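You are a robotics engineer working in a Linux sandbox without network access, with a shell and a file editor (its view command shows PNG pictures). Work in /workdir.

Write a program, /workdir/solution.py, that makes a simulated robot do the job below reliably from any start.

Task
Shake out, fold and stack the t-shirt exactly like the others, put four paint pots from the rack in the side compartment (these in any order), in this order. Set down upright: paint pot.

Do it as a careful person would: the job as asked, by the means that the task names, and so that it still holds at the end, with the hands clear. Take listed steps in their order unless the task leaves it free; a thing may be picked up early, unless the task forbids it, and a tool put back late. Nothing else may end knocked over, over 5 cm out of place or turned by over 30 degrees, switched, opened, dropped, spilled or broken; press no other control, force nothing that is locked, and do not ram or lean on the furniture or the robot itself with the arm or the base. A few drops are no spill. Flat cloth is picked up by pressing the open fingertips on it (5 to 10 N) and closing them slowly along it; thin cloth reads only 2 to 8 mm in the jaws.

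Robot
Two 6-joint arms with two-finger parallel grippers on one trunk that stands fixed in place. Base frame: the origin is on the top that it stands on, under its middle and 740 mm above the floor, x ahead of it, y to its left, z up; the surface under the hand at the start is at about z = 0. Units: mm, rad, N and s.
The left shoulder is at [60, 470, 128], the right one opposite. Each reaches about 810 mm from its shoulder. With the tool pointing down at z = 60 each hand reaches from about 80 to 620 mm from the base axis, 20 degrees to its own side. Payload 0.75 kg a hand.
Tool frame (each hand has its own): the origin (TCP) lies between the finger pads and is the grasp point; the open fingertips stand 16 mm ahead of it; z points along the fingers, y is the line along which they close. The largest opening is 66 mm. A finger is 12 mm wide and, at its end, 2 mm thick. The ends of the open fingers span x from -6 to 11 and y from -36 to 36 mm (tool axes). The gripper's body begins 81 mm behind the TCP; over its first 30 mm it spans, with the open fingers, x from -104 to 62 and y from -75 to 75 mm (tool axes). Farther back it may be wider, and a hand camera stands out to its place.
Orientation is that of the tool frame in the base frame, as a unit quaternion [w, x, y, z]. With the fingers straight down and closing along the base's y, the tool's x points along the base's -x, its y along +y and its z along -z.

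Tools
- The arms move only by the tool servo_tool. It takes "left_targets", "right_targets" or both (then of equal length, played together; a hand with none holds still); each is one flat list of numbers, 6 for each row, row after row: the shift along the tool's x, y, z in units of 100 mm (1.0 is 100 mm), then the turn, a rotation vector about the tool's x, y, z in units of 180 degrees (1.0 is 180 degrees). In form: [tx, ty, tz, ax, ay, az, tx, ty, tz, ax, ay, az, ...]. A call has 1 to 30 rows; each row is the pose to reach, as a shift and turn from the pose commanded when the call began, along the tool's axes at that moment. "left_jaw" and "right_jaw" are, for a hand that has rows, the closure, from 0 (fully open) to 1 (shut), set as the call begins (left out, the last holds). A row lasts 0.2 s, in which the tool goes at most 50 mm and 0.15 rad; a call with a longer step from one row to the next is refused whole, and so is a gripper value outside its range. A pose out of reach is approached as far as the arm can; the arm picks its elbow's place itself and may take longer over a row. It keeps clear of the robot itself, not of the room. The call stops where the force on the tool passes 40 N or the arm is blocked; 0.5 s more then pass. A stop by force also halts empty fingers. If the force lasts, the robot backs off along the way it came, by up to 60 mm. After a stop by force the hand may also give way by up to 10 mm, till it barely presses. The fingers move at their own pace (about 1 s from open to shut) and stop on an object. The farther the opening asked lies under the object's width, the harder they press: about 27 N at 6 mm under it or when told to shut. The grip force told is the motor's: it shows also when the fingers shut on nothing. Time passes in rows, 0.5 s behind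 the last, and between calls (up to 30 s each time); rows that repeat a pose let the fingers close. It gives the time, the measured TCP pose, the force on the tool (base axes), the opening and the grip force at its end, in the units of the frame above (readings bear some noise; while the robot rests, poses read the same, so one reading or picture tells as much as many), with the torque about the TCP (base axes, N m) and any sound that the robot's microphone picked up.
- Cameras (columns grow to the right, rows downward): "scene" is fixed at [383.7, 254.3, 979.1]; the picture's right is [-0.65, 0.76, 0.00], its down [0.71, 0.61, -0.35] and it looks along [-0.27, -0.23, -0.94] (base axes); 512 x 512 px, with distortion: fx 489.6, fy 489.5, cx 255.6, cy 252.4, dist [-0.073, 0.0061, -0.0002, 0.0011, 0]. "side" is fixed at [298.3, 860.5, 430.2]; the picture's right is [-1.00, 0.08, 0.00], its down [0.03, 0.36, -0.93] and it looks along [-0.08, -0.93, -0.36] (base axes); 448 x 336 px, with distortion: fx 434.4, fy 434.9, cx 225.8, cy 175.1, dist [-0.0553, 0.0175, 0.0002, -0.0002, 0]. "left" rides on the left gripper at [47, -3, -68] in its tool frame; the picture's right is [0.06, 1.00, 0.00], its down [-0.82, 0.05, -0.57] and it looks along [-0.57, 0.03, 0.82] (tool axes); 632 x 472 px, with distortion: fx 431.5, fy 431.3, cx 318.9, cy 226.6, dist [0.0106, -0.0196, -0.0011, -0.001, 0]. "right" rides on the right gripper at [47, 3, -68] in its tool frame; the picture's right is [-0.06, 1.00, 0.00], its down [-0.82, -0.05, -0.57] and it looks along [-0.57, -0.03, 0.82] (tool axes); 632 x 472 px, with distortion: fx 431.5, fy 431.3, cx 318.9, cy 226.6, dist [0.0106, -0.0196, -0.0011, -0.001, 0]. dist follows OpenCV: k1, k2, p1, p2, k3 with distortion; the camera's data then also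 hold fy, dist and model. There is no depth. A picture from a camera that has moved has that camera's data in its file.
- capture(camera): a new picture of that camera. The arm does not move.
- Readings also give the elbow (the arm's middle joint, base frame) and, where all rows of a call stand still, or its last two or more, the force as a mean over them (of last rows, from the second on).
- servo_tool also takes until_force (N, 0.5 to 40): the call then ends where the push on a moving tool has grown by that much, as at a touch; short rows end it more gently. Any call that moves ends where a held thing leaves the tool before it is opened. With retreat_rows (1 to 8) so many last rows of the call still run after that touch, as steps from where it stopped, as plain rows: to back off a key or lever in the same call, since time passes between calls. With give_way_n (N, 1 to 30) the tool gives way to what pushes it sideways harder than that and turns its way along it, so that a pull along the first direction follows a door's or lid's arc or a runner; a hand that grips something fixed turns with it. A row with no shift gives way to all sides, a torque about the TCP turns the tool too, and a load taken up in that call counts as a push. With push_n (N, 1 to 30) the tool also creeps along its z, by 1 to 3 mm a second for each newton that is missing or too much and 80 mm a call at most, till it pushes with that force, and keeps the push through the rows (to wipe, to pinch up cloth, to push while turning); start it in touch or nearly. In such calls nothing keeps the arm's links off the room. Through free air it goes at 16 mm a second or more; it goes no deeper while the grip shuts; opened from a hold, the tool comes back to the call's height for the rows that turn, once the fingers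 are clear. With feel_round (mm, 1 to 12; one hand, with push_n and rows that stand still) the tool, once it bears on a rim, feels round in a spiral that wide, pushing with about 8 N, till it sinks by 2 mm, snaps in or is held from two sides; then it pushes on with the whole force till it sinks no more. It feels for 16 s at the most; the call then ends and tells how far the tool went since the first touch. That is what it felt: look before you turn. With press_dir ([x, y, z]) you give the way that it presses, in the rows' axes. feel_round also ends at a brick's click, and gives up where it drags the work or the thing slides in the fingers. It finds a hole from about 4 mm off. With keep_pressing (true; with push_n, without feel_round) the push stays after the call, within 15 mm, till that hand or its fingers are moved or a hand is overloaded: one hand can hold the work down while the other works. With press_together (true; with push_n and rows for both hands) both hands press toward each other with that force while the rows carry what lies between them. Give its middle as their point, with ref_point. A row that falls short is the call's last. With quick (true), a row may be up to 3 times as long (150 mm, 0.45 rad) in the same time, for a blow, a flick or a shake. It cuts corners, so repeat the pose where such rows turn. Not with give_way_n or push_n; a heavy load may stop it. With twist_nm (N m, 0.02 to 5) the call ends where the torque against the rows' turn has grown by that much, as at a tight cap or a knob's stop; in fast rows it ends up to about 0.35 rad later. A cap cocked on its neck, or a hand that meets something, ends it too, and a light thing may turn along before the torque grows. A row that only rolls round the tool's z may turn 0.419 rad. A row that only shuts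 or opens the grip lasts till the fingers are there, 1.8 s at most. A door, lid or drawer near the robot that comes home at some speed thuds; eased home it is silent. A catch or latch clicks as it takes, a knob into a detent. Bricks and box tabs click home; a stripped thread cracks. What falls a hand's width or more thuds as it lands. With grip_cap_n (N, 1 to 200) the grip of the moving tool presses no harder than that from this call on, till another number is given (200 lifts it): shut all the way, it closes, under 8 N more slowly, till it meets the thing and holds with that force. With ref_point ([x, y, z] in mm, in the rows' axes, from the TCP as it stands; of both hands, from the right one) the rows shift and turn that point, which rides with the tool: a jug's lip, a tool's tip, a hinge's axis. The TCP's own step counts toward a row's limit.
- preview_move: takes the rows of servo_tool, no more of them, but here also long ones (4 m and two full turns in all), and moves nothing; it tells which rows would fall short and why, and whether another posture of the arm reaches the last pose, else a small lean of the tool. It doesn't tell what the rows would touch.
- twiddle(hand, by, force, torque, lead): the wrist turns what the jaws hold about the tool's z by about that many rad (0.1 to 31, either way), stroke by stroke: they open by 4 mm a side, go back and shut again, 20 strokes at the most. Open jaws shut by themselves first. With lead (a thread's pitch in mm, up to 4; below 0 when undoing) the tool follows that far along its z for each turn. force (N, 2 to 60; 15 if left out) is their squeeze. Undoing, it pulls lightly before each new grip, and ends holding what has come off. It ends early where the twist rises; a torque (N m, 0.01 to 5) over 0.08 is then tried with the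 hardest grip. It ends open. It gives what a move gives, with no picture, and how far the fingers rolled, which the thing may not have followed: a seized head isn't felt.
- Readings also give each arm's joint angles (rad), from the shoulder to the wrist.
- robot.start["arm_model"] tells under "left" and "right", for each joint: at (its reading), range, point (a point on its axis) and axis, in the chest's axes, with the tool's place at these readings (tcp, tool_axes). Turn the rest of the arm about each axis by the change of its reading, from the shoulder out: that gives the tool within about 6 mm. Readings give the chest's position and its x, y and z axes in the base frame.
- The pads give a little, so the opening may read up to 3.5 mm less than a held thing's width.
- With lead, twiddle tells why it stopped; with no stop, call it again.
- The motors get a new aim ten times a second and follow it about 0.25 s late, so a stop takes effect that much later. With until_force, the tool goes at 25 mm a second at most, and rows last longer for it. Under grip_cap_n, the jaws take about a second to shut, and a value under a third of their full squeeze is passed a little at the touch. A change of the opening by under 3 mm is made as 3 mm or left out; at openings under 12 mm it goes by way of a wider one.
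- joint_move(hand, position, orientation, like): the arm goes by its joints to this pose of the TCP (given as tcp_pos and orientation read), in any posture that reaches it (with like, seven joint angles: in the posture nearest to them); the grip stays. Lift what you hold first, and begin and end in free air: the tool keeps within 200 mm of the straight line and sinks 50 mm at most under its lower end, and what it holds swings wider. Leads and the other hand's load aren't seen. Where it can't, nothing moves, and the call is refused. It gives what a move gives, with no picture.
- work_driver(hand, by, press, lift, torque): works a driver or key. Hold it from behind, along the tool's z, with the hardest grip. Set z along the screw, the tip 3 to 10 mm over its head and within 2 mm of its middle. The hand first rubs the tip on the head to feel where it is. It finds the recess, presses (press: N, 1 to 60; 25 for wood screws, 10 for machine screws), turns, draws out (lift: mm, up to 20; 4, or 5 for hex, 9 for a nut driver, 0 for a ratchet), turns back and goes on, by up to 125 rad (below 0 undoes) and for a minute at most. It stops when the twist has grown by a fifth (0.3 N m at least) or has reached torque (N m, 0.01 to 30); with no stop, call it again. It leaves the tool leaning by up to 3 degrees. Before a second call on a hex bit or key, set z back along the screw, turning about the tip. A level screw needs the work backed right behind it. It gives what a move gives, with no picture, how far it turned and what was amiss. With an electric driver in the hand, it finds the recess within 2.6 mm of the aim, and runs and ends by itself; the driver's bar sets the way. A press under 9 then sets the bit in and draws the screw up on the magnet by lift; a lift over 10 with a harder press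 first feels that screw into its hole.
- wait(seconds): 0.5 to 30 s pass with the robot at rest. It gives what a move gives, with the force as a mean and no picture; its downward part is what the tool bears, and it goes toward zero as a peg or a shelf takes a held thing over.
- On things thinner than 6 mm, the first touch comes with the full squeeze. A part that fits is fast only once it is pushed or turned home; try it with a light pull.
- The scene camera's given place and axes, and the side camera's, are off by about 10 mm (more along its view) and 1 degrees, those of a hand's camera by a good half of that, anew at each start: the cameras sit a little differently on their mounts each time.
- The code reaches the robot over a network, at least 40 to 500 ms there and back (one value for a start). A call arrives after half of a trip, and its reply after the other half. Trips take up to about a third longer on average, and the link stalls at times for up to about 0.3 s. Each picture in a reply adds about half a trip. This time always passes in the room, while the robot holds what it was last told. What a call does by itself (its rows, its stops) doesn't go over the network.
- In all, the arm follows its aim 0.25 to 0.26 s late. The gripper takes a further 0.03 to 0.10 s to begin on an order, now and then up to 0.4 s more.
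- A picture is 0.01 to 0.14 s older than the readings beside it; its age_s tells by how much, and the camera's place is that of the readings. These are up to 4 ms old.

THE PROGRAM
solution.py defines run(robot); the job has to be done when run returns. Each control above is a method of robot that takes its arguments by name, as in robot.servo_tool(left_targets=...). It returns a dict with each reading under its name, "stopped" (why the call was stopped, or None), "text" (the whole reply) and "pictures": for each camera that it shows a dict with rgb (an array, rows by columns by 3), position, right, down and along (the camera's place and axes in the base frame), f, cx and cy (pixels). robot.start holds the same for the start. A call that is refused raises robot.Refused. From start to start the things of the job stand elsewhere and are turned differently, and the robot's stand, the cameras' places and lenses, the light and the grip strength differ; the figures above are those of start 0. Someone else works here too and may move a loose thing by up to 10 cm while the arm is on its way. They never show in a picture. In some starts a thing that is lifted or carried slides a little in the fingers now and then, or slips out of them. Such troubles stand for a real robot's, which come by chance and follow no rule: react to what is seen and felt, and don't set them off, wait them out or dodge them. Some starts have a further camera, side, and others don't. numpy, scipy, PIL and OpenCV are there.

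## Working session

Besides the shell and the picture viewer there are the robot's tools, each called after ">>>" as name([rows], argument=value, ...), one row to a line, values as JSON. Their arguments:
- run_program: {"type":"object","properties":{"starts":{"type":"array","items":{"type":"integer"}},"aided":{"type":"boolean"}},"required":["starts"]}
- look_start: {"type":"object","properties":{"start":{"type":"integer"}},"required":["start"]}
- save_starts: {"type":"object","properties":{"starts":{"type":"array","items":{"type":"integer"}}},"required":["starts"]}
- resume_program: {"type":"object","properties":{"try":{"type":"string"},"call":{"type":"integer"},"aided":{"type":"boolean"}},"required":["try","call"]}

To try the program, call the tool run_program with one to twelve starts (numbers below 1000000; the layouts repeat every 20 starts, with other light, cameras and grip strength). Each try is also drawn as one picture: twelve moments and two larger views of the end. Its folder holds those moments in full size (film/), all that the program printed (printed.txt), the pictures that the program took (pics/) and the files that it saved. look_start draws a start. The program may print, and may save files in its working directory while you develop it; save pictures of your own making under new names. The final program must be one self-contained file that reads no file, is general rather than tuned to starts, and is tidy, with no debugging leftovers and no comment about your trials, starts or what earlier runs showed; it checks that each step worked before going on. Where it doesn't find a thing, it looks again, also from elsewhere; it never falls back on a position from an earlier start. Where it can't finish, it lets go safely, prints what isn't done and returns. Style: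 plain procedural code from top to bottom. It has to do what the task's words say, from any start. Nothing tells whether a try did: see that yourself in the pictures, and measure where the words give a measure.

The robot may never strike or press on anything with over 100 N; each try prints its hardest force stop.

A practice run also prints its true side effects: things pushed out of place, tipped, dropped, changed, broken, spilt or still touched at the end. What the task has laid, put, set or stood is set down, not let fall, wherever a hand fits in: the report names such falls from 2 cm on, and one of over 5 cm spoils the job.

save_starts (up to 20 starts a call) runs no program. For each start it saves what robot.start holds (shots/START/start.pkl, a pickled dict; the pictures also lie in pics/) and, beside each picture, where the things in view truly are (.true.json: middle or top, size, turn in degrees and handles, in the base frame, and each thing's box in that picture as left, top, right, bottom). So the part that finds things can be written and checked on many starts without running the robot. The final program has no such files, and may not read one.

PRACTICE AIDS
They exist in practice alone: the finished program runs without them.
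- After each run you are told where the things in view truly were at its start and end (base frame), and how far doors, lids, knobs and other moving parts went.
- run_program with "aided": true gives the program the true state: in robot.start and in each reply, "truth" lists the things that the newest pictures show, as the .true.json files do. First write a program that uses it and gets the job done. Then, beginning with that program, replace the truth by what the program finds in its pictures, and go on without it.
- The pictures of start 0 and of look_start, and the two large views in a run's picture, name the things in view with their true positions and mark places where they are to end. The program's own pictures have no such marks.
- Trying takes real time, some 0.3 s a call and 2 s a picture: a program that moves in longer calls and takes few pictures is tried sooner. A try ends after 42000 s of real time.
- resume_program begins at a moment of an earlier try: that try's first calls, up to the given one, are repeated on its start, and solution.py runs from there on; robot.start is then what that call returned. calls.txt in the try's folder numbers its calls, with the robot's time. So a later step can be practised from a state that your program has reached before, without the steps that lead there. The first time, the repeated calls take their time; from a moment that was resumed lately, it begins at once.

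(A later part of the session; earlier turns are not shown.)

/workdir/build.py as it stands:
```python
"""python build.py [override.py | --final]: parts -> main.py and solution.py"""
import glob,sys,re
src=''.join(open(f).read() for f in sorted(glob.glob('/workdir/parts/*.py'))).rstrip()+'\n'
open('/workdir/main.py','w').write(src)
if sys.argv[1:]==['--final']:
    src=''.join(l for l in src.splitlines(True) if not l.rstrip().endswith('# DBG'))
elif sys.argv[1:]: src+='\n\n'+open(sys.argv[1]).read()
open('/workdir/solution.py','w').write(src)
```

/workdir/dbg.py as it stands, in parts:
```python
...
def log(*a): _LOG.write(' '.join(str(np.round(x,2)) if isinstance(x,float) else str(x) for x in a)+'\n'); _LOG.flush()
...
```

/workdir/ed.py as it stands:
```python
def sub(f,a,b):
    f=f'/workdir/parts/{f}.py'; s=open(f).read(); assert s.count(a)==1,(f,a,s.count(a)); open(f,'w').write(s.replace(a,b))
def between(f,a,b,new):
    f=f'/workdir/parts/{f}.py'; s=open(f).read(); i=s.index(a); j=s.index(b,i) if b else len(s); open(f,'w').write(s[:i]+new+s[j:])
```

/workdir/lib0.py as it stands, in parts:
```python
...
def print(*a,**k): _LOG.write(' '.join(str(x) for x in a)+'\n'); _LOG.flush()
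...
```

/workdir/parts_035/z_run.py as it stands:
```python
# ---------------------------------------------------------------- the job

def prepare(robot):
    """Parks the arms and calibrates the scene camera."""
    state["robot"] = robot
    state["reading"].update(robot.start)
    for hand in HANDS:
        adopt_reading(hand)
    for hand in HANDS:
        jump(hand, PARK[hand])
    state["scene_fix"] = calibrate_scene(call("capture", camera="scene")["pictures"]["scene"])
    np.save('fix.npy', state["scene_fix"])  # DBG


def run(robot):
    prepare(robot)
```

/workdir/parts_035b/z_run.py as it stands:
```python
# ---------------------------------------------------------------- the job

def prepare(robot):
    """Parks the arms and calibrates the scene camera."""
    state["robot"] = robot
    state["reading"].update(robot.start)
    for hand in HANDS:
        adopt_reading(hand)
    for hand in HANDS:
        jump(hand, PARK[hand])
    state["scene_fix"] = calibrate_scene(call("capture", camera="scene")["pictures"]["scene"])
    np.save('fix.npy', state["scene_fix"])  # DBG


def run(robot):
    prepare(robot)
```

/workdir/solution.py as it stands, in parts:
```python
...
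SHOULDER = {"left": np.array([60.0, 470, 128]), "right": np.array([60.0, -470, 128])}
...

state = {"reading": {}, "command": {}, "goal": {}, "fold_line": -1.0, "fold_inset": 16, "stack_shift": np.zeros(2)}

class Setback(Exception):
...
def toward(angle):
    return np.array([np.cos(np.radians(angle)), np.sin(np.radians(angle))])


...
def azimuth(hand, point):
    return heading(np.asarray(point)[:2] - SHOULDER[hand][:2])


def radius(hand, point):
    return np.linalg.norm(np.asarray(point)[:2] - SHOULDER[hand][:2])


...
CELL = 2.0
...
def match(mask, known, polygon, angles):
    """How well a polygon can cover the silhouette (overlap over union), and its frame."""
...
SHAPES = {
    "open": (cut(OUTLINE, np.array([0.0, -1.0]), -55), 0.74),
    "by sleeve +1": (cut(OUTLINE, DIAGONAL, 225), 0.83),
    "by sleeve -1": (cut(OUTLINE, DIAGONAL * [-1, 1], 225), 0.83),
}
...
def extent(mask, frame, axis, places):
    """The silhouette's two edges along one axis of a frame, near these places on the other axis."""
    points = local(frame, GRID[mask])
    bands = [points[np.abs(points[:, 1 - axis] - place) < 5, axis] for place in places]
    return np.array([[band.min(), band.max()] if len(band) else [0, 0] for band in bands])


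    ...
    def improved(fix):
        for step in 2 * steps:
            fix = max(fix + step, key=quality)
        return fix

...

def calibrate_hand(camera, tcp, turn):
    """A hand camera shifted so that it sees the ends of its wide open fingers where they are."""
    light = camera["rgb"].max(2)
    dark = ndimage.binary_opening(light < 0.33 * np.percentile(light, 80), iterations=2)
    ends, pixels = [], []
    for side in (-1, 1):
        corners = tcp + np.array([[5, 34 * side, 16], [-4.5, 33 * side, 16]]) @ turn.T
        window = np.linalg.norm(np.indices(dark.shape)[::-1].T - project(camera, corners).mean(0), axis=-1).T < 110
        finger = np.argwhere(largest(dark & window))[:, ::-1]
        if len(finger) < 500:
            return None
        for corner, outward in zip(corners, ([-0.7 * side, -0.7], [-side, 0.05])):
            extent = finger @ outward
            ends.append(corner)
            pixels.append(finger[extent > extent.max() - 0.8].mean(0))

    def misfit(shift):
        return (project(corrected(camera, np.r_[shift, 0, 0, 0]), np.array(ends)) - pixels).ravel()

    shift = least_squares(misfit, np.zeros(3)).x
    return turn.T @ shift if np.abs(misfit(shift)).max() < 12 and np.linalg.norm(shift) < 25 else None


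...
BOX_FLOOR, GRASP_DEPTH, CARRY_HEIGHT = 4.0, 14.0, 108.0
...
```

```bash
cd /workdir && sed -n 940,1391p solution.py
```

```text
    for inset in (15, 30):
        for across in side * np.array([195, 210, 180, 225, 165]):
            top, bottom = extent(mask, frame, 1, [across])[0]
            spot = placed(frame, [across - 6 * side, top + inset])
            if 15 < top < min(110, bottom - 2 * inset) and can_pinch(hand, spot):
                return spot
    return None


def by_shoulders(mask, frame, side):
    """Pinches for this side's shoulder in the right hand and the other one in the left; None if they cannot reach."""
    spots = {"right": shoulder_spot("right", mask, frame, side), "left": shoulder_spot("left", mask, frame, -side)}
    if any(spot is None for spot in spots.values()):
        return None
    return {hand: aimed(hand, spot) for hand, spot in spots.items()}


def loose_tip(mask, last_hold):
    """The tip to lift next: the one farthest from the last hold, else the one that sticks out most."""
    edge = mask & ~ndimage.binary_erosion(mask)
    if last_hold is None:
        return GRID[edge][np.argmin(ndimage.gaussian_filter(mask * 1.0, 30 / CELL)[edge])]
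    return GRID[edge][np.argmax(np.linalg.norm(GRID[edge] - last_hold, axis=1))]


def stretch_and_shake(station, widest):
    """Lifts the shirt with both hands to a station, pulls it taut and shakes it; returns the hands' distance."""
    (x, y), (angle, span, _) = state["goal"]["right"][:2], hold_line()
    lift = [(max(x, 90), y, 200, angle, span - 10)]
    if angle > 110:
        lift = [(x, y, 170, angle, min(span, 400)), (x - 20, y, 330, angle, 320), (420, 90, 400, 95, 320)]
    carry(*lift, (*station, min(span, widest - 15)))
    pulls = []
    while hold_line()[1] < widest and (len(pulls) < 2 or pulls[-1] < pulls[0] + 4):
        carry((*station, hold_line()[1] + 20))
        pulls.append(-force("left")[:2] @ toward(station[3]))
    span = hold_line()[1] - 15
    carry((*station, span))
    shake(*HANDS)
    return span


def take_back():
    """Lifts the shirt off the pile and trails it over the table."""
    pinch({"left": aimed("left", placed(pile_frame(), [-55, -70]))}, height=PILE_TOP + 15)
    recover()


def draw_out(mask, last_hold, both_hands):
    """Shakes the shirt by one tip and trails it over the table; with both hands, takes its far end too.

    Returns the place from which the next tip should be farthest."""
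    spot = reachable_spot("left", mask, inside_tip(mask, loose_tip(mask, last_hold), 14), 500) if mask.any() else None
    if spot is None:
        return take_back()
    pinch({"left": aimed("left", spot)})
    go({"left": [(*spot, 200, azimuth("left", spot), 0), (260, 230, 450), HANG["left"]]})
    shake("left", depth=100)
    go({"left": TRAIL["left"]})
    check_held("left")
    strip = cloth_on_table()
    end = inside_tip(strip, loose_tip(strip, tcp("left")[:2]), 16) if both_hands and strip.any() else None
    if end is None or not can_pinch("right", end):
        let_go("left")
        return tcp("left")[:2]
    pinch({"right": aimed("right", end)})
    span = stretch_and_shake((150, 75, 420, 84), 525)
    carry((150, 75, 380, 84, span), (504, state["wall"] + 42, 42, 95, span), step=42)
    let_go(*HANDS)
    return BEYOND_EDGE


def lay_by_shoulders():
    """Lifts the shirt by both shoulders, shakes it and lays it down with its hem toward the robot."""
    y = state["wall"] + 45
    span = stretch_and_shake((165, y + 65, 495, 79), 410)
    carry((140, y + 68, 415, 79, span), (502, y, 45, 80, span), step=42)
    let_go(*HANDS)


def lay_by_side():
    """Lifts the shirt by a sleeve and the hem below it, shakes it and draws it flat across the table."""
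    (x, y), (angle, span, _) = state["goal"]["right"][:2], hold_line()
    taut = min(span, 362)
    carry((x, y, 150, angle, span), (300, 105, 535, 80, taut))
    shake(*HANDS)
    shift = np.clip(state["wall"] - 45, -12, 10)
    path = [(x, y + shift, z, angle, taut, slope) for x, y, z, angle, slope in SIDE_LAY]
    carry(path[0])
    carry(*path[1:], step=42)
    let_go(*HANDS)


# The shapes that each move can leave, with their headings from the neck toward the hem.
OUTCOMES = {draw_out: {"open": 180, "by sleeve +1": 45, "by sleeve -1": 325},
            lay_by_side: {"open": 75}, lay_by_shoulders: {"open": 175}}


def next_move(mask, name, frame, face_up, last_move):
    """The move that brings a known shape on, and its pinches; None twice if the hands can reach none.

    The shirt keeps its face up if the right hand takes side -1, and is turned over if it takes side +1."""
    right_side = -1 if face_up else 1
    options = [(lay_by_side, side) for side in sorted(WHOLE_SIDES[name], key=lambda side: side != right_side)]
    shoulders = [(lay_by_shoulders, right_side), (lay_by_shoulders, -right_side)]
    if last_move is not lay_by_shoulders and name != "by sleeve -1":
        options.insert(0, shoulders[0])
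    for move, side in options + shoulders:
        pinches = (by_side if move is lay_by_side else by_shoulders)(mask, frame, side)
        if pinches and np.linalg.norm(np.subtract(pinches["left"], pinches["right"])[:2]) > 200:
            return move, pinches
    return None, None


def spread_shirt():
    """Works the shirt until it lies open and face up; returns its silhouette, its print and the frame at its waist."""
    last_move, last_hold, lays = draw_out, None, 0
    while state["reading"]["clock"] < TIME_ALLOWED:
        try:
            mask, known, printed = survey()
            waist = waist_frame(mask, printed)
            if waist is not None:
                return mask, printed, waist
            name, frame = recognise(mask, known, OUTCOMES[last_move]) if lays < 7 else (None, None)
            # A collar that stays folded over the print comes free when the shirt is turned over.
            face_up = area(printed) > (500 if lays < 3 else 3000)
            move, pinches = next_move(mask, name, frame, face_up, last_move) if name else (None, None)
            if move:
                lays += 1
                pinch(pinches)
                last_move, last_hold = move, None
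                move()
            else:
                last_move, lays = draw_out, 0
                last_hold = draw_out(mask, last_hold, both_hands=area(mask) > 40000)
        except Setback as setback:
            recover()
            last_hold, lays = None, lays + 1
    raise Setback("the shirt would not lie open")


# ---------------------------------------------------------------- folding and stacking

UPPER_HALF = 231  # from the neck to a good fold
# Where the left and the right hand pass while stacking: in from the pile's near edge, and above the pile.
STACK_PATH = [((-97, 400), (-97, 400)), ((10, 327), (70, 355)), ((194, 164), (261, 208)),
              ((148, 75), (178, 90)), ((25, 28), (23, 30))]
PATS = [(-80, -75), (-80, 85), (-80, 0), (78, -50), (78, 55), (86, 5)]


def fold_in_half(mask, printed, frame):
    """Lifts the shirt by the middle of both sides and draws it down again with its lower half underneath."""
    # A print that is partly covered or rumpled lies lower than it would on a flat shirt.
    line = state["fold_line"] + np.interp(area(printed), [8000, 10000], [-10, 0])
    places = np.arange(20, 110, 15)
    sides = np.array([line, 1]) @ np.polyfit(places, extent(mask, frame, 0, places), 1)
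    right, left = placed(frame, np.c_[sides + [16, -16], [line, line]])
    pinch({"right": aimed("right", right, frame[2] + 90), "left": aimed("left", left, frame[2] + 90)})
    angle, span, _ = hold_line()
    carry((*right, 150, angle, span - 8), (450, 115, 330, 84, span + 4), step=36)
    span += 4
    shake(*HANDS, depth=45)
    carry((612, 58, 270, 86, span), (612, 58, 185, 86, span), step=36)
    carry((555, 115, 175, 86, span), (400, 128, 90, 85, span), (205, 138, 32, 84, span), step=36)
    let_go(*HANDS, width=34)


def measure_half():
    """The halved shirt's silhouette, the frame at the middle of its fold and the neck's distance from it."""
    mask, _, printed = survey()
    if area(printed) < 7000:
        raise Setback("the shirt was not folded in half")
    frame = squared(mask, np.r_[GRID[mask].mean(0), 174])
    return mask, frame, PRINT_TO_NECK - np.percentile(local(frame, GRID[printed])[:, 1], 0.5)


def folded_evenly(mask, frame, neck):
    """Whether the halved shirt has its full width, with the hem just showing beside the near shoulder."""
    width = np.diff(extent(mask, frame, 0, [-20])[0])[0]
    length = -extent(mask, frame, 1, np.arange(-135, 136, 27))[:, 0]
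    return abs(width - 350) < 30 and 220 < neck < 240 and -20 < length[0] - neck < 22 and length.max() < 258


def reopen(mask, frame, neck):
    """Lifts the halved shirt by its shoulders and lays it open again."""
    pinches = by_shoulders(mask, np.r_[placed(frame, [0, -neck]), frame[2]], -1)
    if pinches:
        pinch(pinches)
        lay_by_shoulders()


def take_half(mask, frame, neck):
    """Pinches the halved shirt at both ends of its near fold line; lets go again unless every layer is caught."""
    top, bottom = extent(mask, frame, 1, [-101])[0, 0], extent(mask, frame, 1, [-86])[0, 1]
    # The hem ends beyond the shoulder or short of it; the left hand has to gather both.
    gather = np.clip(max(7 - top - neck, 2 * (neck - UPPER_HALF)) + 24, 30, 50)
    width = min(66, gather + 20)
    left, right = placed(frame, [[-101, top + width / 2 - 5], [-86, bottom - state["fold_inset"]]])
    try:
        pinch({"right": (*right, azimuth("right", right) - 162), "left": (*left, frame[2] - 270)},
              sweep=(width, (gather + 5 - width / 2) * toward(frame[2])))
        if opening("left") < 3.4 or opening("right") < 1.9:
            raise Setback("the fingers missed a layer")
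    except Setback as setback:
        recover()
        return False
    return True


def over_pile(span, left, right):
    """The station at which each hand is at its place of STACK_PATH."""
    pile, (aside, rise) = pile_frame(), np.subtract(right, left)
    length = np.sqrt(span ** 2 - aside ** 2 - rise ** 2)
    return (*placed(pile, state["stack_shift"] + [right[0] - PILE_HALF[0], length / 2 + 4]), PILE_TOP + right[1],
            pile[2] + 180 - heading([length, aside]), span, np.degrees(np.arcsin(rise / span)))


def lay_on_pile():
    """Lifts the halved shirt by its fold line and lays it on the pile to and fro, which turns both sides under."""
    angle, span, _ = hold_line()
    span += 8
    carry((*state["goal"]["right"][:2], 150, angle, span - 12), (260, 150, 400, angle + 20, span),
          (330, 40, 450, 80, span), step=36)
    shake(*HANDS, depth=50)
    stations = [over_pile(span, *places) for places in STACK_PATH]
    for part in (stations[:1], stations[1:2], stations[2:3], stations[3:]):
        carry(*part, step=30)
    let_go(*HANDS, width=30)
    park()


def pat_down():
    """Flattens the ridges along the stacked shirt's side folds."""
    pile = pile_frame()
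    for spot in placed(pile, PATS):
        place = np.r_[spot, PILE_TOP + 26]
        go({"right": [(*spot, 170, pile[2] + 90), place + [0, 0, 70], place + [0, 0, 40]]}, {"right": 25})
        press({"right": place})
        go({"right": [place + [0, 0, 90]]})


def untidiness():
    """Looks down on the stacked shirt and aims the next attempt by it; its worst fault, as a share of what is allowed."""
    park()
    track_box(look("scene"))
    pile = pile_frame()
    go({"right": [(*placed(pile, [-5, 6]), 415, pile[2] - 90, -33)]})
    faults, offset = inspect_top(register_on_box(look("right")), pile)
    state["stack_shift"] = np.clip(state["stack_shift"] - 0.6 * offset, -9, 9)
    if faults.get("creased", 0) > 1:
        state["fold_inset"] = 11
    return max(faults.values())


def fold_and_stack():
    """One attempt at the shirt, from wherever it lies; whether it has come onto the pile."""
    fold_in_half(*spread_shirt())
    half = measure_half()
    even = folded_evenly(*half)
    if even and take_half(*half):
        lay_on_pile()
        pat_down()
        return True
    if not even:
        state["fold_line"] += np.clip((UPPER_HALF - half[2]) / 2, -8, 8)
    reopen(*measure_half())
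    return False


# ---------------------------------------------------------------- the pots

SLOTS = (46, -4, -54, -104, 100)
OUTLOOKS = ((170, -40, 300, 90, 0), (380, 10, 300, 60, 0))
BOX_FLOOR, GRASP_DEPTH, CARRY_HEIGHT = 4.0, 14.0, 108.0


def in_compartment(spot):
    return np.all(np.abs(local(state["box"], spot) - COMPARTMENT) < COMPARTMENT_HALF - 11)


def holds_pot():
    return 25 < opening("right") < 38


def hand_view():
    """The right hand's picture, with the camera placed by the wide open fingers that it sees."""
    camera = look("right")
    if "hand_shift" not in state:
        shift = calibrate_hand(camera, tcp("right"), tool_axes("right"))
        if shift is None:
            return camera
        state["hand_shift"] = shift
    return corrected(camera, np.r_[tool_axes("right") @ state["hand_shift"], 0, 0, 0])


def settle(place, step=25):
    """Moves the right hand's TCP to a place by its readings, which trail the command."""
    go({"right": [state["goal"]["right"][:3] + place - tcp("right")]}, step=step)


def pick_pot(colour, spot, others):
    """Centres the right hand on a pot's lid by its camera and grips the pot."""
    def clearance(yaw):
        fingers = spot + np.outer([-42, 42], toward(yaw + 90))
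        return min([40.0] + [np.linalg.norm(fingers - other, axis=1).min() for other in others])

    yaw = max((90, 45, 0, 135), key=clearance)
    go({"right": [(*spot, 190, yaw), (*spot, 94, yaw)]}, jaws={"right": 66})
    lid = measure_lid(hand_view(), colour, np.r_[spot, POT_HEIGHT + 5])
    if lid is None:
        raise Setback(f"the {colour} pot is not where it was")
    settle(lid + [0, 0, 26])
    for depth in (GRASP_DEPTH, GRASP_DEPTH, GRASP_DEPTH, None):
        lid = measure_lid(hand_view(), colour, lid)
        if lid is None:
            raise Setback(f"the {colour} pot is not where it was")
        miss = lid - [0, 0, GRASP_DEPTH] - tcp("right")
        if depth is None or np.all(np.abs(miss) < [3, 3, 6]):
            break
        settle(lid - [0, 0, GRASP_DEPTH])
    grip({"right": 0}, grip_cap_n=18)
    if not holds_pot():
        raise Setback(f"the {colour} pot was not gripped")
    return POT_HEIGHT - (lid[2] - tcp("right")[2])


def over_slot(slot, height):
    """Carries the held pot round the pile to just above a slot; how far across the hand sees the slot, or None."""
    box = state["box"]
    spot, entry = placed(box, COMPARTMENT + [[0, slot], [0, -185]])
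    go({"right": [(*entry, CARRY_HEIGHT, 45), (*spot, CARRY_HEIGHT, box[2]), (*spot, BOX_RIM + height + 8)]})
    if not holds_pot():
        raise Setback("the pot slipped from the fingers")
    return compartment_offset(hand_view(), box, slot)


def set_pot_down(place):
    """Lowers the held pot till it stands, with the TCP near this place; then lets go and rises."""
    settle(place + [0, 0, 20])
    press({"right": place}, least=4)
    grip({"right": 48})
    go({"right": [(*state["goal"]["right"][:2], 150)]})


def stow_pot(slot, height):
    """Stands the gripped pot, whose foot is this far below the TCP, in a slot; after a setback, back where it was."""
    home, (x, y, z, yaw, _) = tcp("right"), state["goal"]["right"]
    clear = np.array([x, y]) + 4 * toward(azimuth("right", (x, y)))
    try:
        go({"right": [(*clear, z + 20), (*clear, CARRY_HEIGHT)]})
        shift = over_slot(slot, height)
        if shift is None:
            go({"right": [(*state["goal"]["right"][:2], 160), (x, y, 160), PARK["right"]]})
            track_box(look("scene"))
            go({"right": [(x, y, 160, yaw)]})
            shift = over_slot(slot, height)
        set_pot_down(np.r_[placed(state["box"], COMPARTMENT + [shift or 0, slot]), BOX_FLOOR + height])
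    except Setback:
        if holds_pot():
            go({"right": [(*state["goal"]["right"][:2], 160), (x, y, 160, yaw), (x, y, z + 40)]})
            set_pot_down(home)
        raise


def survey_pots():
    """Where each pot stands; those that the scene camera misses are sought with the hand's camera."""
    park()
    scene = look("scene")
    track_box(scene)
    pile = pile_frame()
    pots = {colour: find_pot(scene, colour, pile) for colour in HUES}
    for outlook in OUTLOOKS:
        if any(spot is None for spot in pots.values()):
            go({"right": [outlook]})
            camera = look("right")
            pots = {colour: find_pot(camera, colour, pile) if spot is None else spot for colour, spot in pots.items()}
    return {colour: spot for colour, spot in pots.items() if spot is not None}


def move_pots():
    """Puts the pots in the side compartment; returns the colours of those that are not there."""
    filled_slots = {}
    for _ in range(10):
        pots = survey_pots()
        stowed = {colour: local(state["box"], spot)[1] for colour, spot in pots.items() if in_compartment(spot)}
        waiting = [colour for colour in pots if colour not in stowed]
        taken = [*stowed.values(), *(slot for colour, slot in filled_slots.items() if colour not in pots)]
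        free = [slot for slot in SLOTS if all(abs(slot - other) > 34 for other in taken)]
        if not waiting or not free:
            break
        colour = max(waiting, key=lambda colour: pots[colour][1])
        try:
            stow_pot(free[0], pick_pot(colour, pots[colour], [pots[other] for other in pots if other != colour]))
            filled_slots[colour] = free[0]
        except Setback as setback:
            grip({"right": 60})
            go({"right": [(*state["goal"]["right"][:2], 190)]})
    return [colour for colour in HUES if colour not in stowed]


# ---------------------------------------------------------------- the job

def prepare():
    """Parks the arms, calibrates the scene camera and finds the box, if need be with the right hand's camera."""
    for hand in HANDS:
        adopt_reading(hand)
    for hand in HANDS:
        jump(hand, PARK[hand])
    state["scene_fix"] = calibrate_scene(call("capture", camera="scene")["pictures"]["scene"])
    for outlook in BOX_OUTLOOKS:
        track_box(look("scene"))
        if "box" in state:
            return
        go({"right": [outlook]})
        track_box(look("right"))
        park()
    if "box" not in state:
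        raise Setback("the box with the pile was not found")


def stack_shirt():
    """Folds and stacks the shirt until it lies neatly or the time is used up; returns what is left undone."""
    allowance = 1.0
    while state["reading"]["clock"] < TIME_ALLOWED:
        try:
            if fold_and_stack():
                if untidiness() <= allowance:
                    return []
                if state["reading"]["clock"] > TIME_ALLOWED - TIME_PER_FOLD:
                    return ["the t-shirt is on the pile, but not neatly folded"]
                allowance = min(allowance + 0.15, 1.3)
                park()
                take_back()
        except Setback as setback:
            recover()
    return ["the t-shirt is not folded and stacked"]


def run(robot):
    state["robot"] = robot
    state["reading"].update(robot.start)
    shirt, pots = ["the t-shirt is not folded and stacked"], list(HUES)
    try:
        prepare()
        shirt = stack_shirt()
        pots = move_pots()
        park()
    except Setback as setback:
        print("Stopped:", setback)
        recover()
    undone = shirt + [f"the {colour} pot is not in the side compartment" for colour in pots]
    print("Not done: " + "; ".join(undone) if undone else "The t-shirt is stacked and the four pots are in the side compartment.")
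```

```bash
cd /workdir && cp -r parts parts_040 && grep -n "DBG" parts/* | cut -c1-190
```

```text
parts/a_head.py:13:import sys; sys.path.insert(0, '/workdir'); import dbg; from dbg import log  # DBG
parts/c_shirt.py:88:    state["last_fix"] = fix  # DBG
parts/c_shirt.py:171:    log('   fits', {n: round(f[0], 2) for n, f in fits.items()})  # DBG
parts/c_shirt.py:203:    log('   body', frame, np.int32(np.diff(sides).ravel()), round(aside), np.int32(extent(mask, frame, 1, [-140, 0, 140])[:, 1]))  # DBG
parts/d_box.py:78:        log('BOX', state["box"], 'pile', pile, 'wall', state['wall'], round(rim_score(scene)(state["box"]), 3))  # DBG
parts/d_box.py:99:    state["last_fix"] = (fix[2], np.degrees(fix[3:]), round(quality(fix), 3))  # DBG
parts/d_box.py:131:    log('CHECK', np.round(list(faults.values()), 2).tolist(), 'out', np.int32(-outline.min(0) - PILE_HALF), np.int32(outline.max(0) - PILE_HALF), 'tips', round(tips), 'mid
parts/d_box.py:147:    state['wall_quality'] = quality(best)  # DBG
parts/d_box.py:158:    state['pot_score'] = score.max()  # DBG
parts/d_box.py:185:    state["hand_fix"] = (np.round(turn.T @ shift, 1), np.round(misfit(shift)))  # DBG
parts/d_box.py:203:    state["lid_fit"] = (np.round(middle - expected, 1), np.round(np.abs(misfit(middle)).max(), 1))  # DBG
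parts/e_motion.py:19:    dbg.called(state, name, arguments, reply)  # DBG
parts/e_motion.py:75:    if excess.min() > 10: log('  !! out of reach', hand, np.round(goal), round(excess.min()))  # DBG
parts/e_motion.py:93:        if shortfalls: log('  !! short', shortfalls)  # DBG
parts/e_motion.py:169:        log('   press', *[(h, np.round(tcp(h) - places[h], 1).tolist(), round(push[h], 1)) for h in places])  # DBG
parts/f_cloth.py:23:        log('   changed', new)  # DBG
parts/f_cloth.py:100:        log('   MISSED', {h: opening(h) for h in places})  # DBG
parts/f_cloth.py:184:            log('  RECOVER', setback)  # DBG
parts/g_spread.py:56:    log('   stretch', round(span), round(hold_line()[1]), np.array(pulls))  # DBG
parts/g_spread.py:83:    if end is not None: log('   far end', end, round(np.linalg.norm(end - tcp('left')[:2])), round(radius('right', end)))  # DBG
parts/g_spread.py:105:    log('   side hold', round(angle), round(span))  # DBG
parts/g_spread.py:133:            log('   move', move.__name__, side, {h: np.int32(p).tolist() for h, p in pinches.items()})  # DBG
parts/g_spread.py:146:                log('ROUND ready', waist, 'area', area(mask), 'print', area(printed))  # DBG
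parts/g_spread.py:149:            log('ROUND', name, frame, 'area', area(mask), 'print', area(printed))  # DBG
parts/g_spread.py:162:            log('SETBACK', setback)  # DBG
parts/h_fold.py:17:    log('  F hold', frame, right, left, round(radius('right', right)), [round(line, 1)])  # DBG
parts/h_fold.py:41:    log('HALF', frame, round(neck), round(width), np.int32(length[::2]))  # DBG
parts/h_fold.py:63:        log('  P hold', round(top), round(gather), opening('left'), opening('right'), right, left, round(hold_line()[1]), round(np.linalg.norm(tcp('left') - tcp('right')))
parts/h_fold.py:67:        log('SETBACK', setback)  # DBG
parts/h_fold.py:102:        log('   pat', round(tcp('right')[2]))  # DBG
parts/h_fold.py:112:    log('STACKED patted')  # DBG
parts/h_fold.py:127:        log('STACKED'); look('scene')  # DBG
parts/i_pots.py:21:        log('   hand', state.get('hand_fix'))  # DBG
parts/i_pots.py:42:    log('   lid', colour, state.get('lid_fit'))  # DBG
parts/i_pots.py:51:        log('   lid', state.get('lid_fit'), 'miss', miss)  # DBG
parts/i_pots.py:91:        log('   walls', shift, round(100 * state['wall_quality']))  # DBG
parts/i_pots.py:112:    log('POTS', pots)  # DBG
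parts/i_pots.py:132:            log('SETBACK', setback)  # DBG
parts/z_run.py:10:    np.save('fix.npy', state["scene_fix"])  # DBG
parts/z_run.py:36:            log('SETBACK', setback)  # DBG
parts/z_run.py:48:        log('SHIRT', shirt)  # DBG
```

```bash
cd /workdir && awk 'length>120 {print FILENAME": "FNR": "$0}' parts/*.py | grep -v DBG; cat tl.py; echo ----; cat t30.py; echo ----; cat t32.py; echo ----; cat t34.py; echo ----; cat data.py; ls runs/037_start80 | head -20; ls runs/037_start80/pics | tail -8; tail -5 runs/037_start80/calls.txt | cut -c1-300
```

```text
parts/c_shirt.py: 58:     return ndimage.binary_fill_holes(mask | (hull & (CELL * ndimage.distance_transform_edt(~middle) < 42) & middle.any()))
parts/c_shirt.py: 169:     fits = {name: match(mask, known, SHAPES[name][0], range(angle - 25, angle + 26, 5)) for name, angle in expected.items()}
parts/d_box.py: 98:     fix = max((improved(np.r_[0, 0, rise, 0, 0, turn]) for rise in range(-30, 31, 6) for turn in turns[1::13]), key=quality)
parts/d_box.py: 136:     """How far across from its expected place a hand camera above a slot sees the side compartment; None if not at all."""
parts/e_motion.py: 132:                 paths[hand].append((place + shift * (1 - share), turn @ Rotation.from_rotvec(swing * (1 - share)).as_matrix()))
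parts/f_cloth.py: 89:                (*place[:2], place[2] + 70, *angles[hand]), place + [0, 0, 22]] for hand, place in places.items()}, widths)
parts/f_cloth.py: 179:                 inward = SHOULDER[keeper][:2] + toward(azimuth(keeper, (x, y))) * np.clip(radius(keeper, (x, y)), 300, 600)
parts/h_fold.py: 107:     """Looks down on the stacked shirt and aims the next attempt by it; its worst fault, as a share of what is allowed."""
parts/z_run.py: 55:     print("Not done: " + "; ".join(undone) if undone else "The t-shirt is stacked and the four pots are in the side compartment.")
"""timeline: python tl.py RUN"""
import sys,re,glob
for f in sorted(glob.glob(f'runs/{sys.argv[1]}_start*/log.txt'),key=lambda f:int(f.split('start')[1].split('/')[0])):
    t=0; out=[]
    for l in open(f):
        m=re.search(r' t=([\d.]+)',l)
        if m: t=float(m.group(1))
        if l.startswith('ROUND ready'): out.append(f'READY@{t:.0f}')
        elif l.startswith('ROUND None'): out.append('d')
        elif l.startswith('   move'): out.append({'lay_by_side':'s','lay_by_shoulders':'h'}[l.split()[1]])
        elif l.startswith('SETBACK'): out.append('!'+l[8:].strip().replace('the ','')[:18].replace(' ','_'))
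        elif l.startswith('HALF'): out.append('half')
        elif l.startswith('STACKED p'): out.append(f'STACK@{t:.0f}')
        elif l.startswith('CHECK'): out.append(l[6:l.index(']')+1].replace(' ',''))
        elif l.startswith('SHIRT'): out.append(f'SHIRT{l[6:].strip()[:30]}@{t:.0f}')
    print(f.split('/')[1][4:],' '.join(out),f'end@{t:.0f}')
----
import sys,re,json,glob,numpy as np,cv2,main as M,pickle
from data import *
S=[]
for f in sorted(sum((glob.glob(f'runs/{r}_start*/log.txt') for r in sys.argv[1:]),[])):
    run=f.split('/')[1]; L=open(f).read().split('\n'); R=[json.loads(l) for l in open(f'runs/{run}/truth.jsonl')]; by=dict(zip([x[2] for x in R],shots(run)))
    for i,l in enumerate(L):
        if l.startswith('STACKED p'):
            ns=[int(re.match(r'#(\d+)',x).group(1)) for x in L[i:] if ' cap right' in x]
            if not ns: continue
            n=ns[0]; m=[k for c,T,k in R if c=='scene' and k<n][-1]
            b=[x for x in L[:i] if x.startswith('BOX')][-1]; box=np.array(re.match(r'BOX \[(.*?)\]',b).group(1).split(),float)
            T=[x for c,T,k in R if k<=n+1 for x in T or []]; t=[x for x in T if 'neck' in x]; p=[x for x in T if x['name']=='folded t-shirt' and x['centre'][2]>30]
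            S.append(dict(name=run[1:3]+'_'+run[9:],box=box,cam=get(by[n][1]),scene=M.corrected(get(by[m][1]),np.load(f'runs/{run}/fix.npy')),t=t[-1] if t else None,p=p[-1] if p else None))
pickle.dump(S,open('/tmp/stacks.pkl','wb')); print(len(S))
----
import pickle,main as M
S=pickle.load(open('/tmp/stacks.pkl','rb'))
for s in S:
    M.state['box']=s['box']; s['reg']=M.register_on_box(s['cam']); print(s['name'],M.state['last_fix'],end='; ')
pickle.dump(S,open('/tmp/stacks.pkl','wb'))
----
import pickle,numpy as np,cv2,main as M,sys
from tools import tile,save
S=pickle.load(open('/tmp/stacks.pkl','rb')); ims=[]
Q=np.stack(np.meshgrid(np.arange(-160,160,1.),np.arange(-160,160,1.)),-1)
for s in S:
    M.state['box']=s['box']; cam=s['reg']; P=M.at_height(M.placed(M.pile_frame(),Q),62.)
    im=np.dstack([M.sample(cam,cam['rgb'][...,k].astype(float),P,outside=0) for k in range(3)]).astype(np.uint8).copy()
    cv2.rectangle(im,(160-107,160-122),(160+107,160+122),(255,0,0),1)
    cv2.putText(im,s['name'],(2,14),0,.5,(255,0,0),2); ims.append(im)
save('v/a.png',tile(ims,6))
----
import json,glob,os,numpy as np,tools
def arr(c):
    for k in('position','right','down','along'): c[k]=np.array(c[k],float)
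    return c
def shots(run):
    """[(camera, picture, truth)] in order of capture"""
    fs=[f for f in sorted(glob.glob(f'/workdir/runs/{run}/pics/*.png'))]
    T=[json.loads(l) for l in open(f'/workdir/runs/{run}/truth.jsonl')]
    fs=fs[len(fs)-len(T):]
    return [(t[0],f[:-4],t[1]) for f,t in zip(fs,T)]
def get(f): return arr(tools.load(f))
def pairs(run):
    S=shots(run); return [(a[1],b[1],a[2]) for a,b in zip(S,S[1:]) if a[0]=='scene' and b[0]=='left' and abs(json.load(open(b[1]+'.json'))['position'][1]-690)<60]
def tee(T): 
    t=[x for x in T or [] if 'own_corners' in x]; return t[0] if t else None
calls.txt
film
film.png
fix.npy
log.txt
pics
printed.txt
solution.py
text.txt
truth.jsonl
514_right.json
514_right.png
516_right.json
516_right.png
519_right.json
519_right.png
528_scene.json
528_scene.png
488 864.6 s servo_tool
489 867.2 s servo_tool
490 868.0 s joint_move
491 868.8 s joint_move
492 868.9 s capture
```

```bash
cd /workdir && cat > /tmp/e1.py <<'EOF'
from ed import *
sub('a_head','''state = {"reading": {},''','''# What the steps share: the last readings, each hand's commanded pose and goal, the corrections (mm) that a fold
# which came out badly leaves for the next one, and later the cameras' mounting errors and the box's frame.
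state = {"reading": {},''')
sub('c_shirt','''    return ndimage.binary_fill_holes(mask | (hull & (CELL * ndimage.distance_transform_edt(~middle) < 42) & middle.any()))
''','''    near = CELL * ndimage.distance_transform_edt(~middle) < 42
    return ndimage.binary_fill_holes(mask | (hull & near & middle.any()))
''')
sub('c_shirt','''    fits = {name: match(mask, known, SHAPES[name][0], range(angle - 25, angle + 26, 5)) for name, angle in expected.items()}
''','''    fits = {name: match(mask, known, SHAPES[name][0], range(angle - 25, angle + 26, 5))
            for name, angle in expected.items()}
''')
sub('d_box','''    fix = max((improved(np.r_[0, 0, rise, 0, 0, turn]) for rise in range(-30, 31, 6) for turn in turns[1::13]), key=quality)
''','''    guesses = [np.r_[0, 0, rise, 0, 0, turn] for rise in range(-30, 31, 6) for turn in turns[1::13]]
    fix = max(map(improved, guesses), key=quality)
''')
sub('d_box','''"""How far across from its expected place a hand camera above a slot sees the side compartment; None if not at all."""''',
 '''"""How far across from its expected place a hand camera above a slot sees the side compartment, or None."""''')
sub('e_motion','''                paths[hand].append((place + shift * (1 - share), turn @ Rotation.from_rotvec(swing * (1 - share)).as_matrix()))
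''','''                left_over = Rotation.from_rotvec(swing * (1 - share)).as_matrix()
                paths[hand].append((place + shift * (1 - share), turn @ left_over))
''')
sub('f_cloth','''               (*place[:2], place[2] + 70, *angles[hand]), place + [0, 0, 22]] for hand, place in places.items()}, widths)
''','''               (*place[:2], place[2] + 70, *angles[hand]), place + [0, 0, 22]]
        for hand, place in places.items()}, widths)
''')
sub('f_cloth','''                inward = SHOULDER[keeper][:2] + toward(azimuth(keeper, (x, y))) * np.clip(radius(keeper, (x, y)), 300, 600)
''','''                reach = np.clip(radius(keeper, (x, y)), 300, 600)
                inward = SHOULDER[keeper][:2] + reach * toward(azimuth(keeper, (x, y)))
''')
sub('f_cloth','''            log('  RECOVER', setback)  # DBG
            continue
''','''            print("Trying again:", setback)
            log('  RECOVER', setback)  # DBG
''')
sub('h_fold','''"""Looks down on the stacked shirt and aims the next attempt by it; its worst fault, as a share of what is allowed."""''',
 '''"""Looks down on the stacked shirt and aims the next attempt by it; its worst fault as a share of the limit."""''')
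sub('g_spread','''            log('SETBACK', setback)  # DBG
''','''            print("Trying again:", setback)
            log('SETBACK', setback)  # DBG
''')
sub('h_fold','''        log('SETBACK', setback)  # DBG
''','''        print("Trying again:", setback)
        log('SETBACK', setback)  # DBG
''')
sub('i_pots','''            log('SETBACK', setback)  # DBG
''','''            print("Trying again:", setback)
            log('SETBACK', setback)  # DBG
''')
sub('z_run','''            log('SETBACK', setback)  # DBG
''','''            print("Trying again:", setback)
            log('SETBACK', setback)  # DBG
''')
sub('z_run','''                allowance = min(allowance + 0.15, 1.3)
''','''                print("Trying again: the t-shirt does not lie neatly on the pile")
                allowance = min(allowance + 0.15, 1.3)
''')
sub('z_run','''    print("Not done: " + "; ".join(undone) if undone else "The t-shirt is stacked and the four pots are in the side compartment.")
''','''    if undone:
        print("Not done:", "; ".join(undone))
    else:
        print("The t-shirt is stacked and the four pots are in the side compartment.")
''')
EOF
python /tmp/e1.py && python build.py && timeout 500 python dry.py 035_start60 4,20,46,63,87,103,103 0 | tail -15 | cut -c1-200; python build.py --final && python -m py_compile solution.py && awk 'length>120' solution.py; python -m pyflakes solution.py 2>&1 | head; grep -nE "dbg|log\(|DBG" solution.py; cat parts/z_run.py
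```

```text
HALF [205.2 294.1 175.1] 223 354 [235 238 239 241 243 242]
   MISSED {'left': 3.5}
   MISSED {'left': 3.5}
  P hold -238 46 3.5 3.5 [214.1 207. ] [405.8 175.7] 174 174
STACKED
   pat 34
   pat 18
   pat 27
   pat 46
   pat 36
   pat 42
BOX [ 374.9 -137.7   -1.7] pile [ 375.5 -182.8    2.3] wall 30.26 0.04
STACKED patted
SHIRT []

python3.13: No module named pyflakes
117:    return np.log(camera["rgb"].mean(2) + 10)
476:    light = sample(camera, np.log(camera["rgb"][..., 1] + 10.0), points, outside=0.0)
# ---------------------------------------------------------------- the job

def prepare():
    """Parks the arms, calibrates the scene camera and finds the box, if need be with the right hand's camera."""
    for hand in HANDS:
        adopt_reading(hand)
    for hand in HANDS:
        jump(hand, PARK[hand])
    state["scene_fix"] = calibrate_scene(call("capture", camera="scene")["pictures"]["scene"])
    np.save('fix.npy', state["scene_fix"])  # DBG
    for outlook in BOX_OUTLOOKS:
        track_box(look("scene"))
        if "box" in state:
            return
        go({"right": [outlook]})
        track_box(look("right"))
        park()
    if "box" not in state:
        raise Setback("the box with the pile was not found")


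def stack_shirt():
    """Folds and stacks the shirt until it lies neatly or the time is used up; returns what is left undone."""
    allowance = 1.0
    while state["reading"]["clock"] < TIME_ALLOWED:
        try:
            if fold_and_stack():
                if untidiness() <= allowance:
                    return []
                if state["reading"]["clock"] > TIME_ALLOWED - TIME_PER_FOLD:
                    return ["the t-shirt is on the pile, but not neatly folded"]
                print("Trying again: the t-shirt does not lie neatly on the pile")
                allowance = min(allowance + 0.15, 1.3)
                park()
                take_back()
        except Setback as setback:
            print("Trying again:", setback)
            log('SETBACK', setback)  # DBG
            recover()
    return ["the t-shirt is not folded and stacked"]


def run(robot):
    state["robot"] = robot
    state["reading"].update(robot.start)
    shirt, pots = ["the t-shirt is not folded and stacked"], list(HUES)
    try:
        prepare()
        shirt = stack_shirt()
        log('SHIRT', shirt)  # DBG
        pots = move_pots()
        park()
    except Setback as setback:
        print("Stopped:", setback)
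        recover()
    undone = shirt + [f"the {colour} pot is not in the side compartment" for colour in pots]
    if undone:
        print("Not done:", "; ".join(undone))
    else:
        print("The t-shirt is stacked and the four pots are in the side compartment.")
```

```bash
cd /workdir && cat > /tmp/e2.py <<'EOF'
from ed import *
sub('i_pots','for depth in (GRASP_DEPTH, GRASP_DEPTH, GRASP_DEPTH, None):','for last_look in (False, False, False, True):')
sub('i_pots','if depth is None or np.all','if last_look or np.all')
EOF
python /tmp/e2.py && python build.py --final && python - <<'EOF'
import ast,re,builtins,symtable
src=open('/workdir/solution.py').read(); t=ast.parse(src)
top=[]
for n in t.body:
    if isinstance(n,(ast.FunctionDef,ast.ClassDef)): top.append(n.name)
    elif isinstance(n,ast.Assign):
        for x in n.targets: top+=[y.id for y in ast.walk(x) if isinstance(y,ast.Name)]
    elif isinstance(n,(ast.Import,ast.ImportFrom)): top+=[a.asname or a.name for a in n.names]
loads={y.id for y in ast.walk(t) if isinstance(y,ast.Name) and isinstance(y.ctx,ast.Load)}
print('unused top:',[x for x in top if x not in loads], 'dups',[x for x in set(top) if top.count(x)>1])
def walk(s):
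    for sym in s.get_symbols():
        if sym.is_global() and sym.is_referenced() and sym.get_name() not in top and not hasattr(builtins,sym.get_name()): print('undefined',s.get_name(),sym.get_name())
    for c in s.get_children(): walk(c)
walk(symtable.symtable(src,'s','exec'))
for n in t.body:
    if isinstance(n,ast.FunctionDef):
        st={y.id for y in ast.walk(n) if isinstance(y,ast.Name) and isinstance(y.ctx,ast.Store)}|{a.arg for a in n.args.args}
        ld={y.id for y in ast.walk(n) if isinstance(y,ast.Name) and isinstance(y.ctx,ast.Load)}
        if st-ld-{'_'}: print(n.name,'unused',st-ld-{'_'})
        sh=st&set(top)
        if sh: print(n.name,'shadows',sh)
print(sorted(set(re.findall(r'state(?:\[|\.get\(|\.pop\()"(\w+)"',src))))
EOF
wc -l solution.py; md5sum solution.py; grep -n "truth" solution.py
```

```text
unused top: ['run'] dups []
calibrate_hand shadows {'tcp', 'extent'}
['bare', 'box', 'command', 'fold_inset', 'fold_line', 'goal', 'hand_shift', 'reading', 'robot', 'scene_fix', 'stack_shift', 'wall']
1407 solution.py
a4a3fb52b33fb7cae555304271d1a885  solution.py
```

```bash
cd /workdir && cat > /tmp/e3.py <<'EOF'
from ed import *
sub('d_box','def calibrate_hand(camera, tcp, turn):','def calibrate_hand(camera, place, turn):')
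sub('d_box','corners = tcp + np.array','corners = place + np.array')
sub('d_box','''            extent = finger @ outward
''','''            reach = finger @ outward
''')
sub('d_box','finger[extent > extent.max() - 0.8]','finger[reach > reach.max() - 0.8]')
EOF
python /tmp/e3.py && python build.py --final && python -m py_compile solution.py && sed -n '/^def calibrate_hand/,/^def measure_lid/p' solution.py && cp solution.py final_040.py && md5sum solution.py
```

```text
def calibrate_hand(camera, place, turn):
    """A hand camera shifted so that it sees the ends of its wide open fingers where they are."""
    light = camera["rgb"].max(2)
    dark = ndimage.binary_opening(light < 0.33 * np.percentile(light, 80), iterations=2)
    ends, pixels = [], []
    for side in (-1, 1):
        corners = place + np.array([[5, 34 * side, 16], [-4.5, 33 * side, 16]]) @ turn.T
        window = np.linalg.norm(np.indices(dark.shape)[::-1].T - project(camera, corners).mean(0), axis=-1).T < 110
        finger = np.argwhere(largest(dark & window))[:, ::-1]
        if len(finger) < 500:
            return None
        for corner, outward in zip(corners, ([-0.7 * side, -0.7], [-side, 0.05])):
            reach = finger @ outward
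            ends.append(corner)
            pixels.append(finger[reach > reach.max() - 0.8].mean(0))

    def misfit(shift):
        return (project(corrected(camera, np.r_[shift, 0, 0, 0]), np.array(ends)) - pixels).ravel()

    shift = least_squares(misfit, np.zeros(3)).x
    return turn.T @ shift if np.abs(misfit(shift)).max() < 12 and np.linalg.norm(shift) < 25 else None


def measure_lid(camera, colour, expected):
c7f9879ac9f09292aab501b8ed389663  solution.py
```

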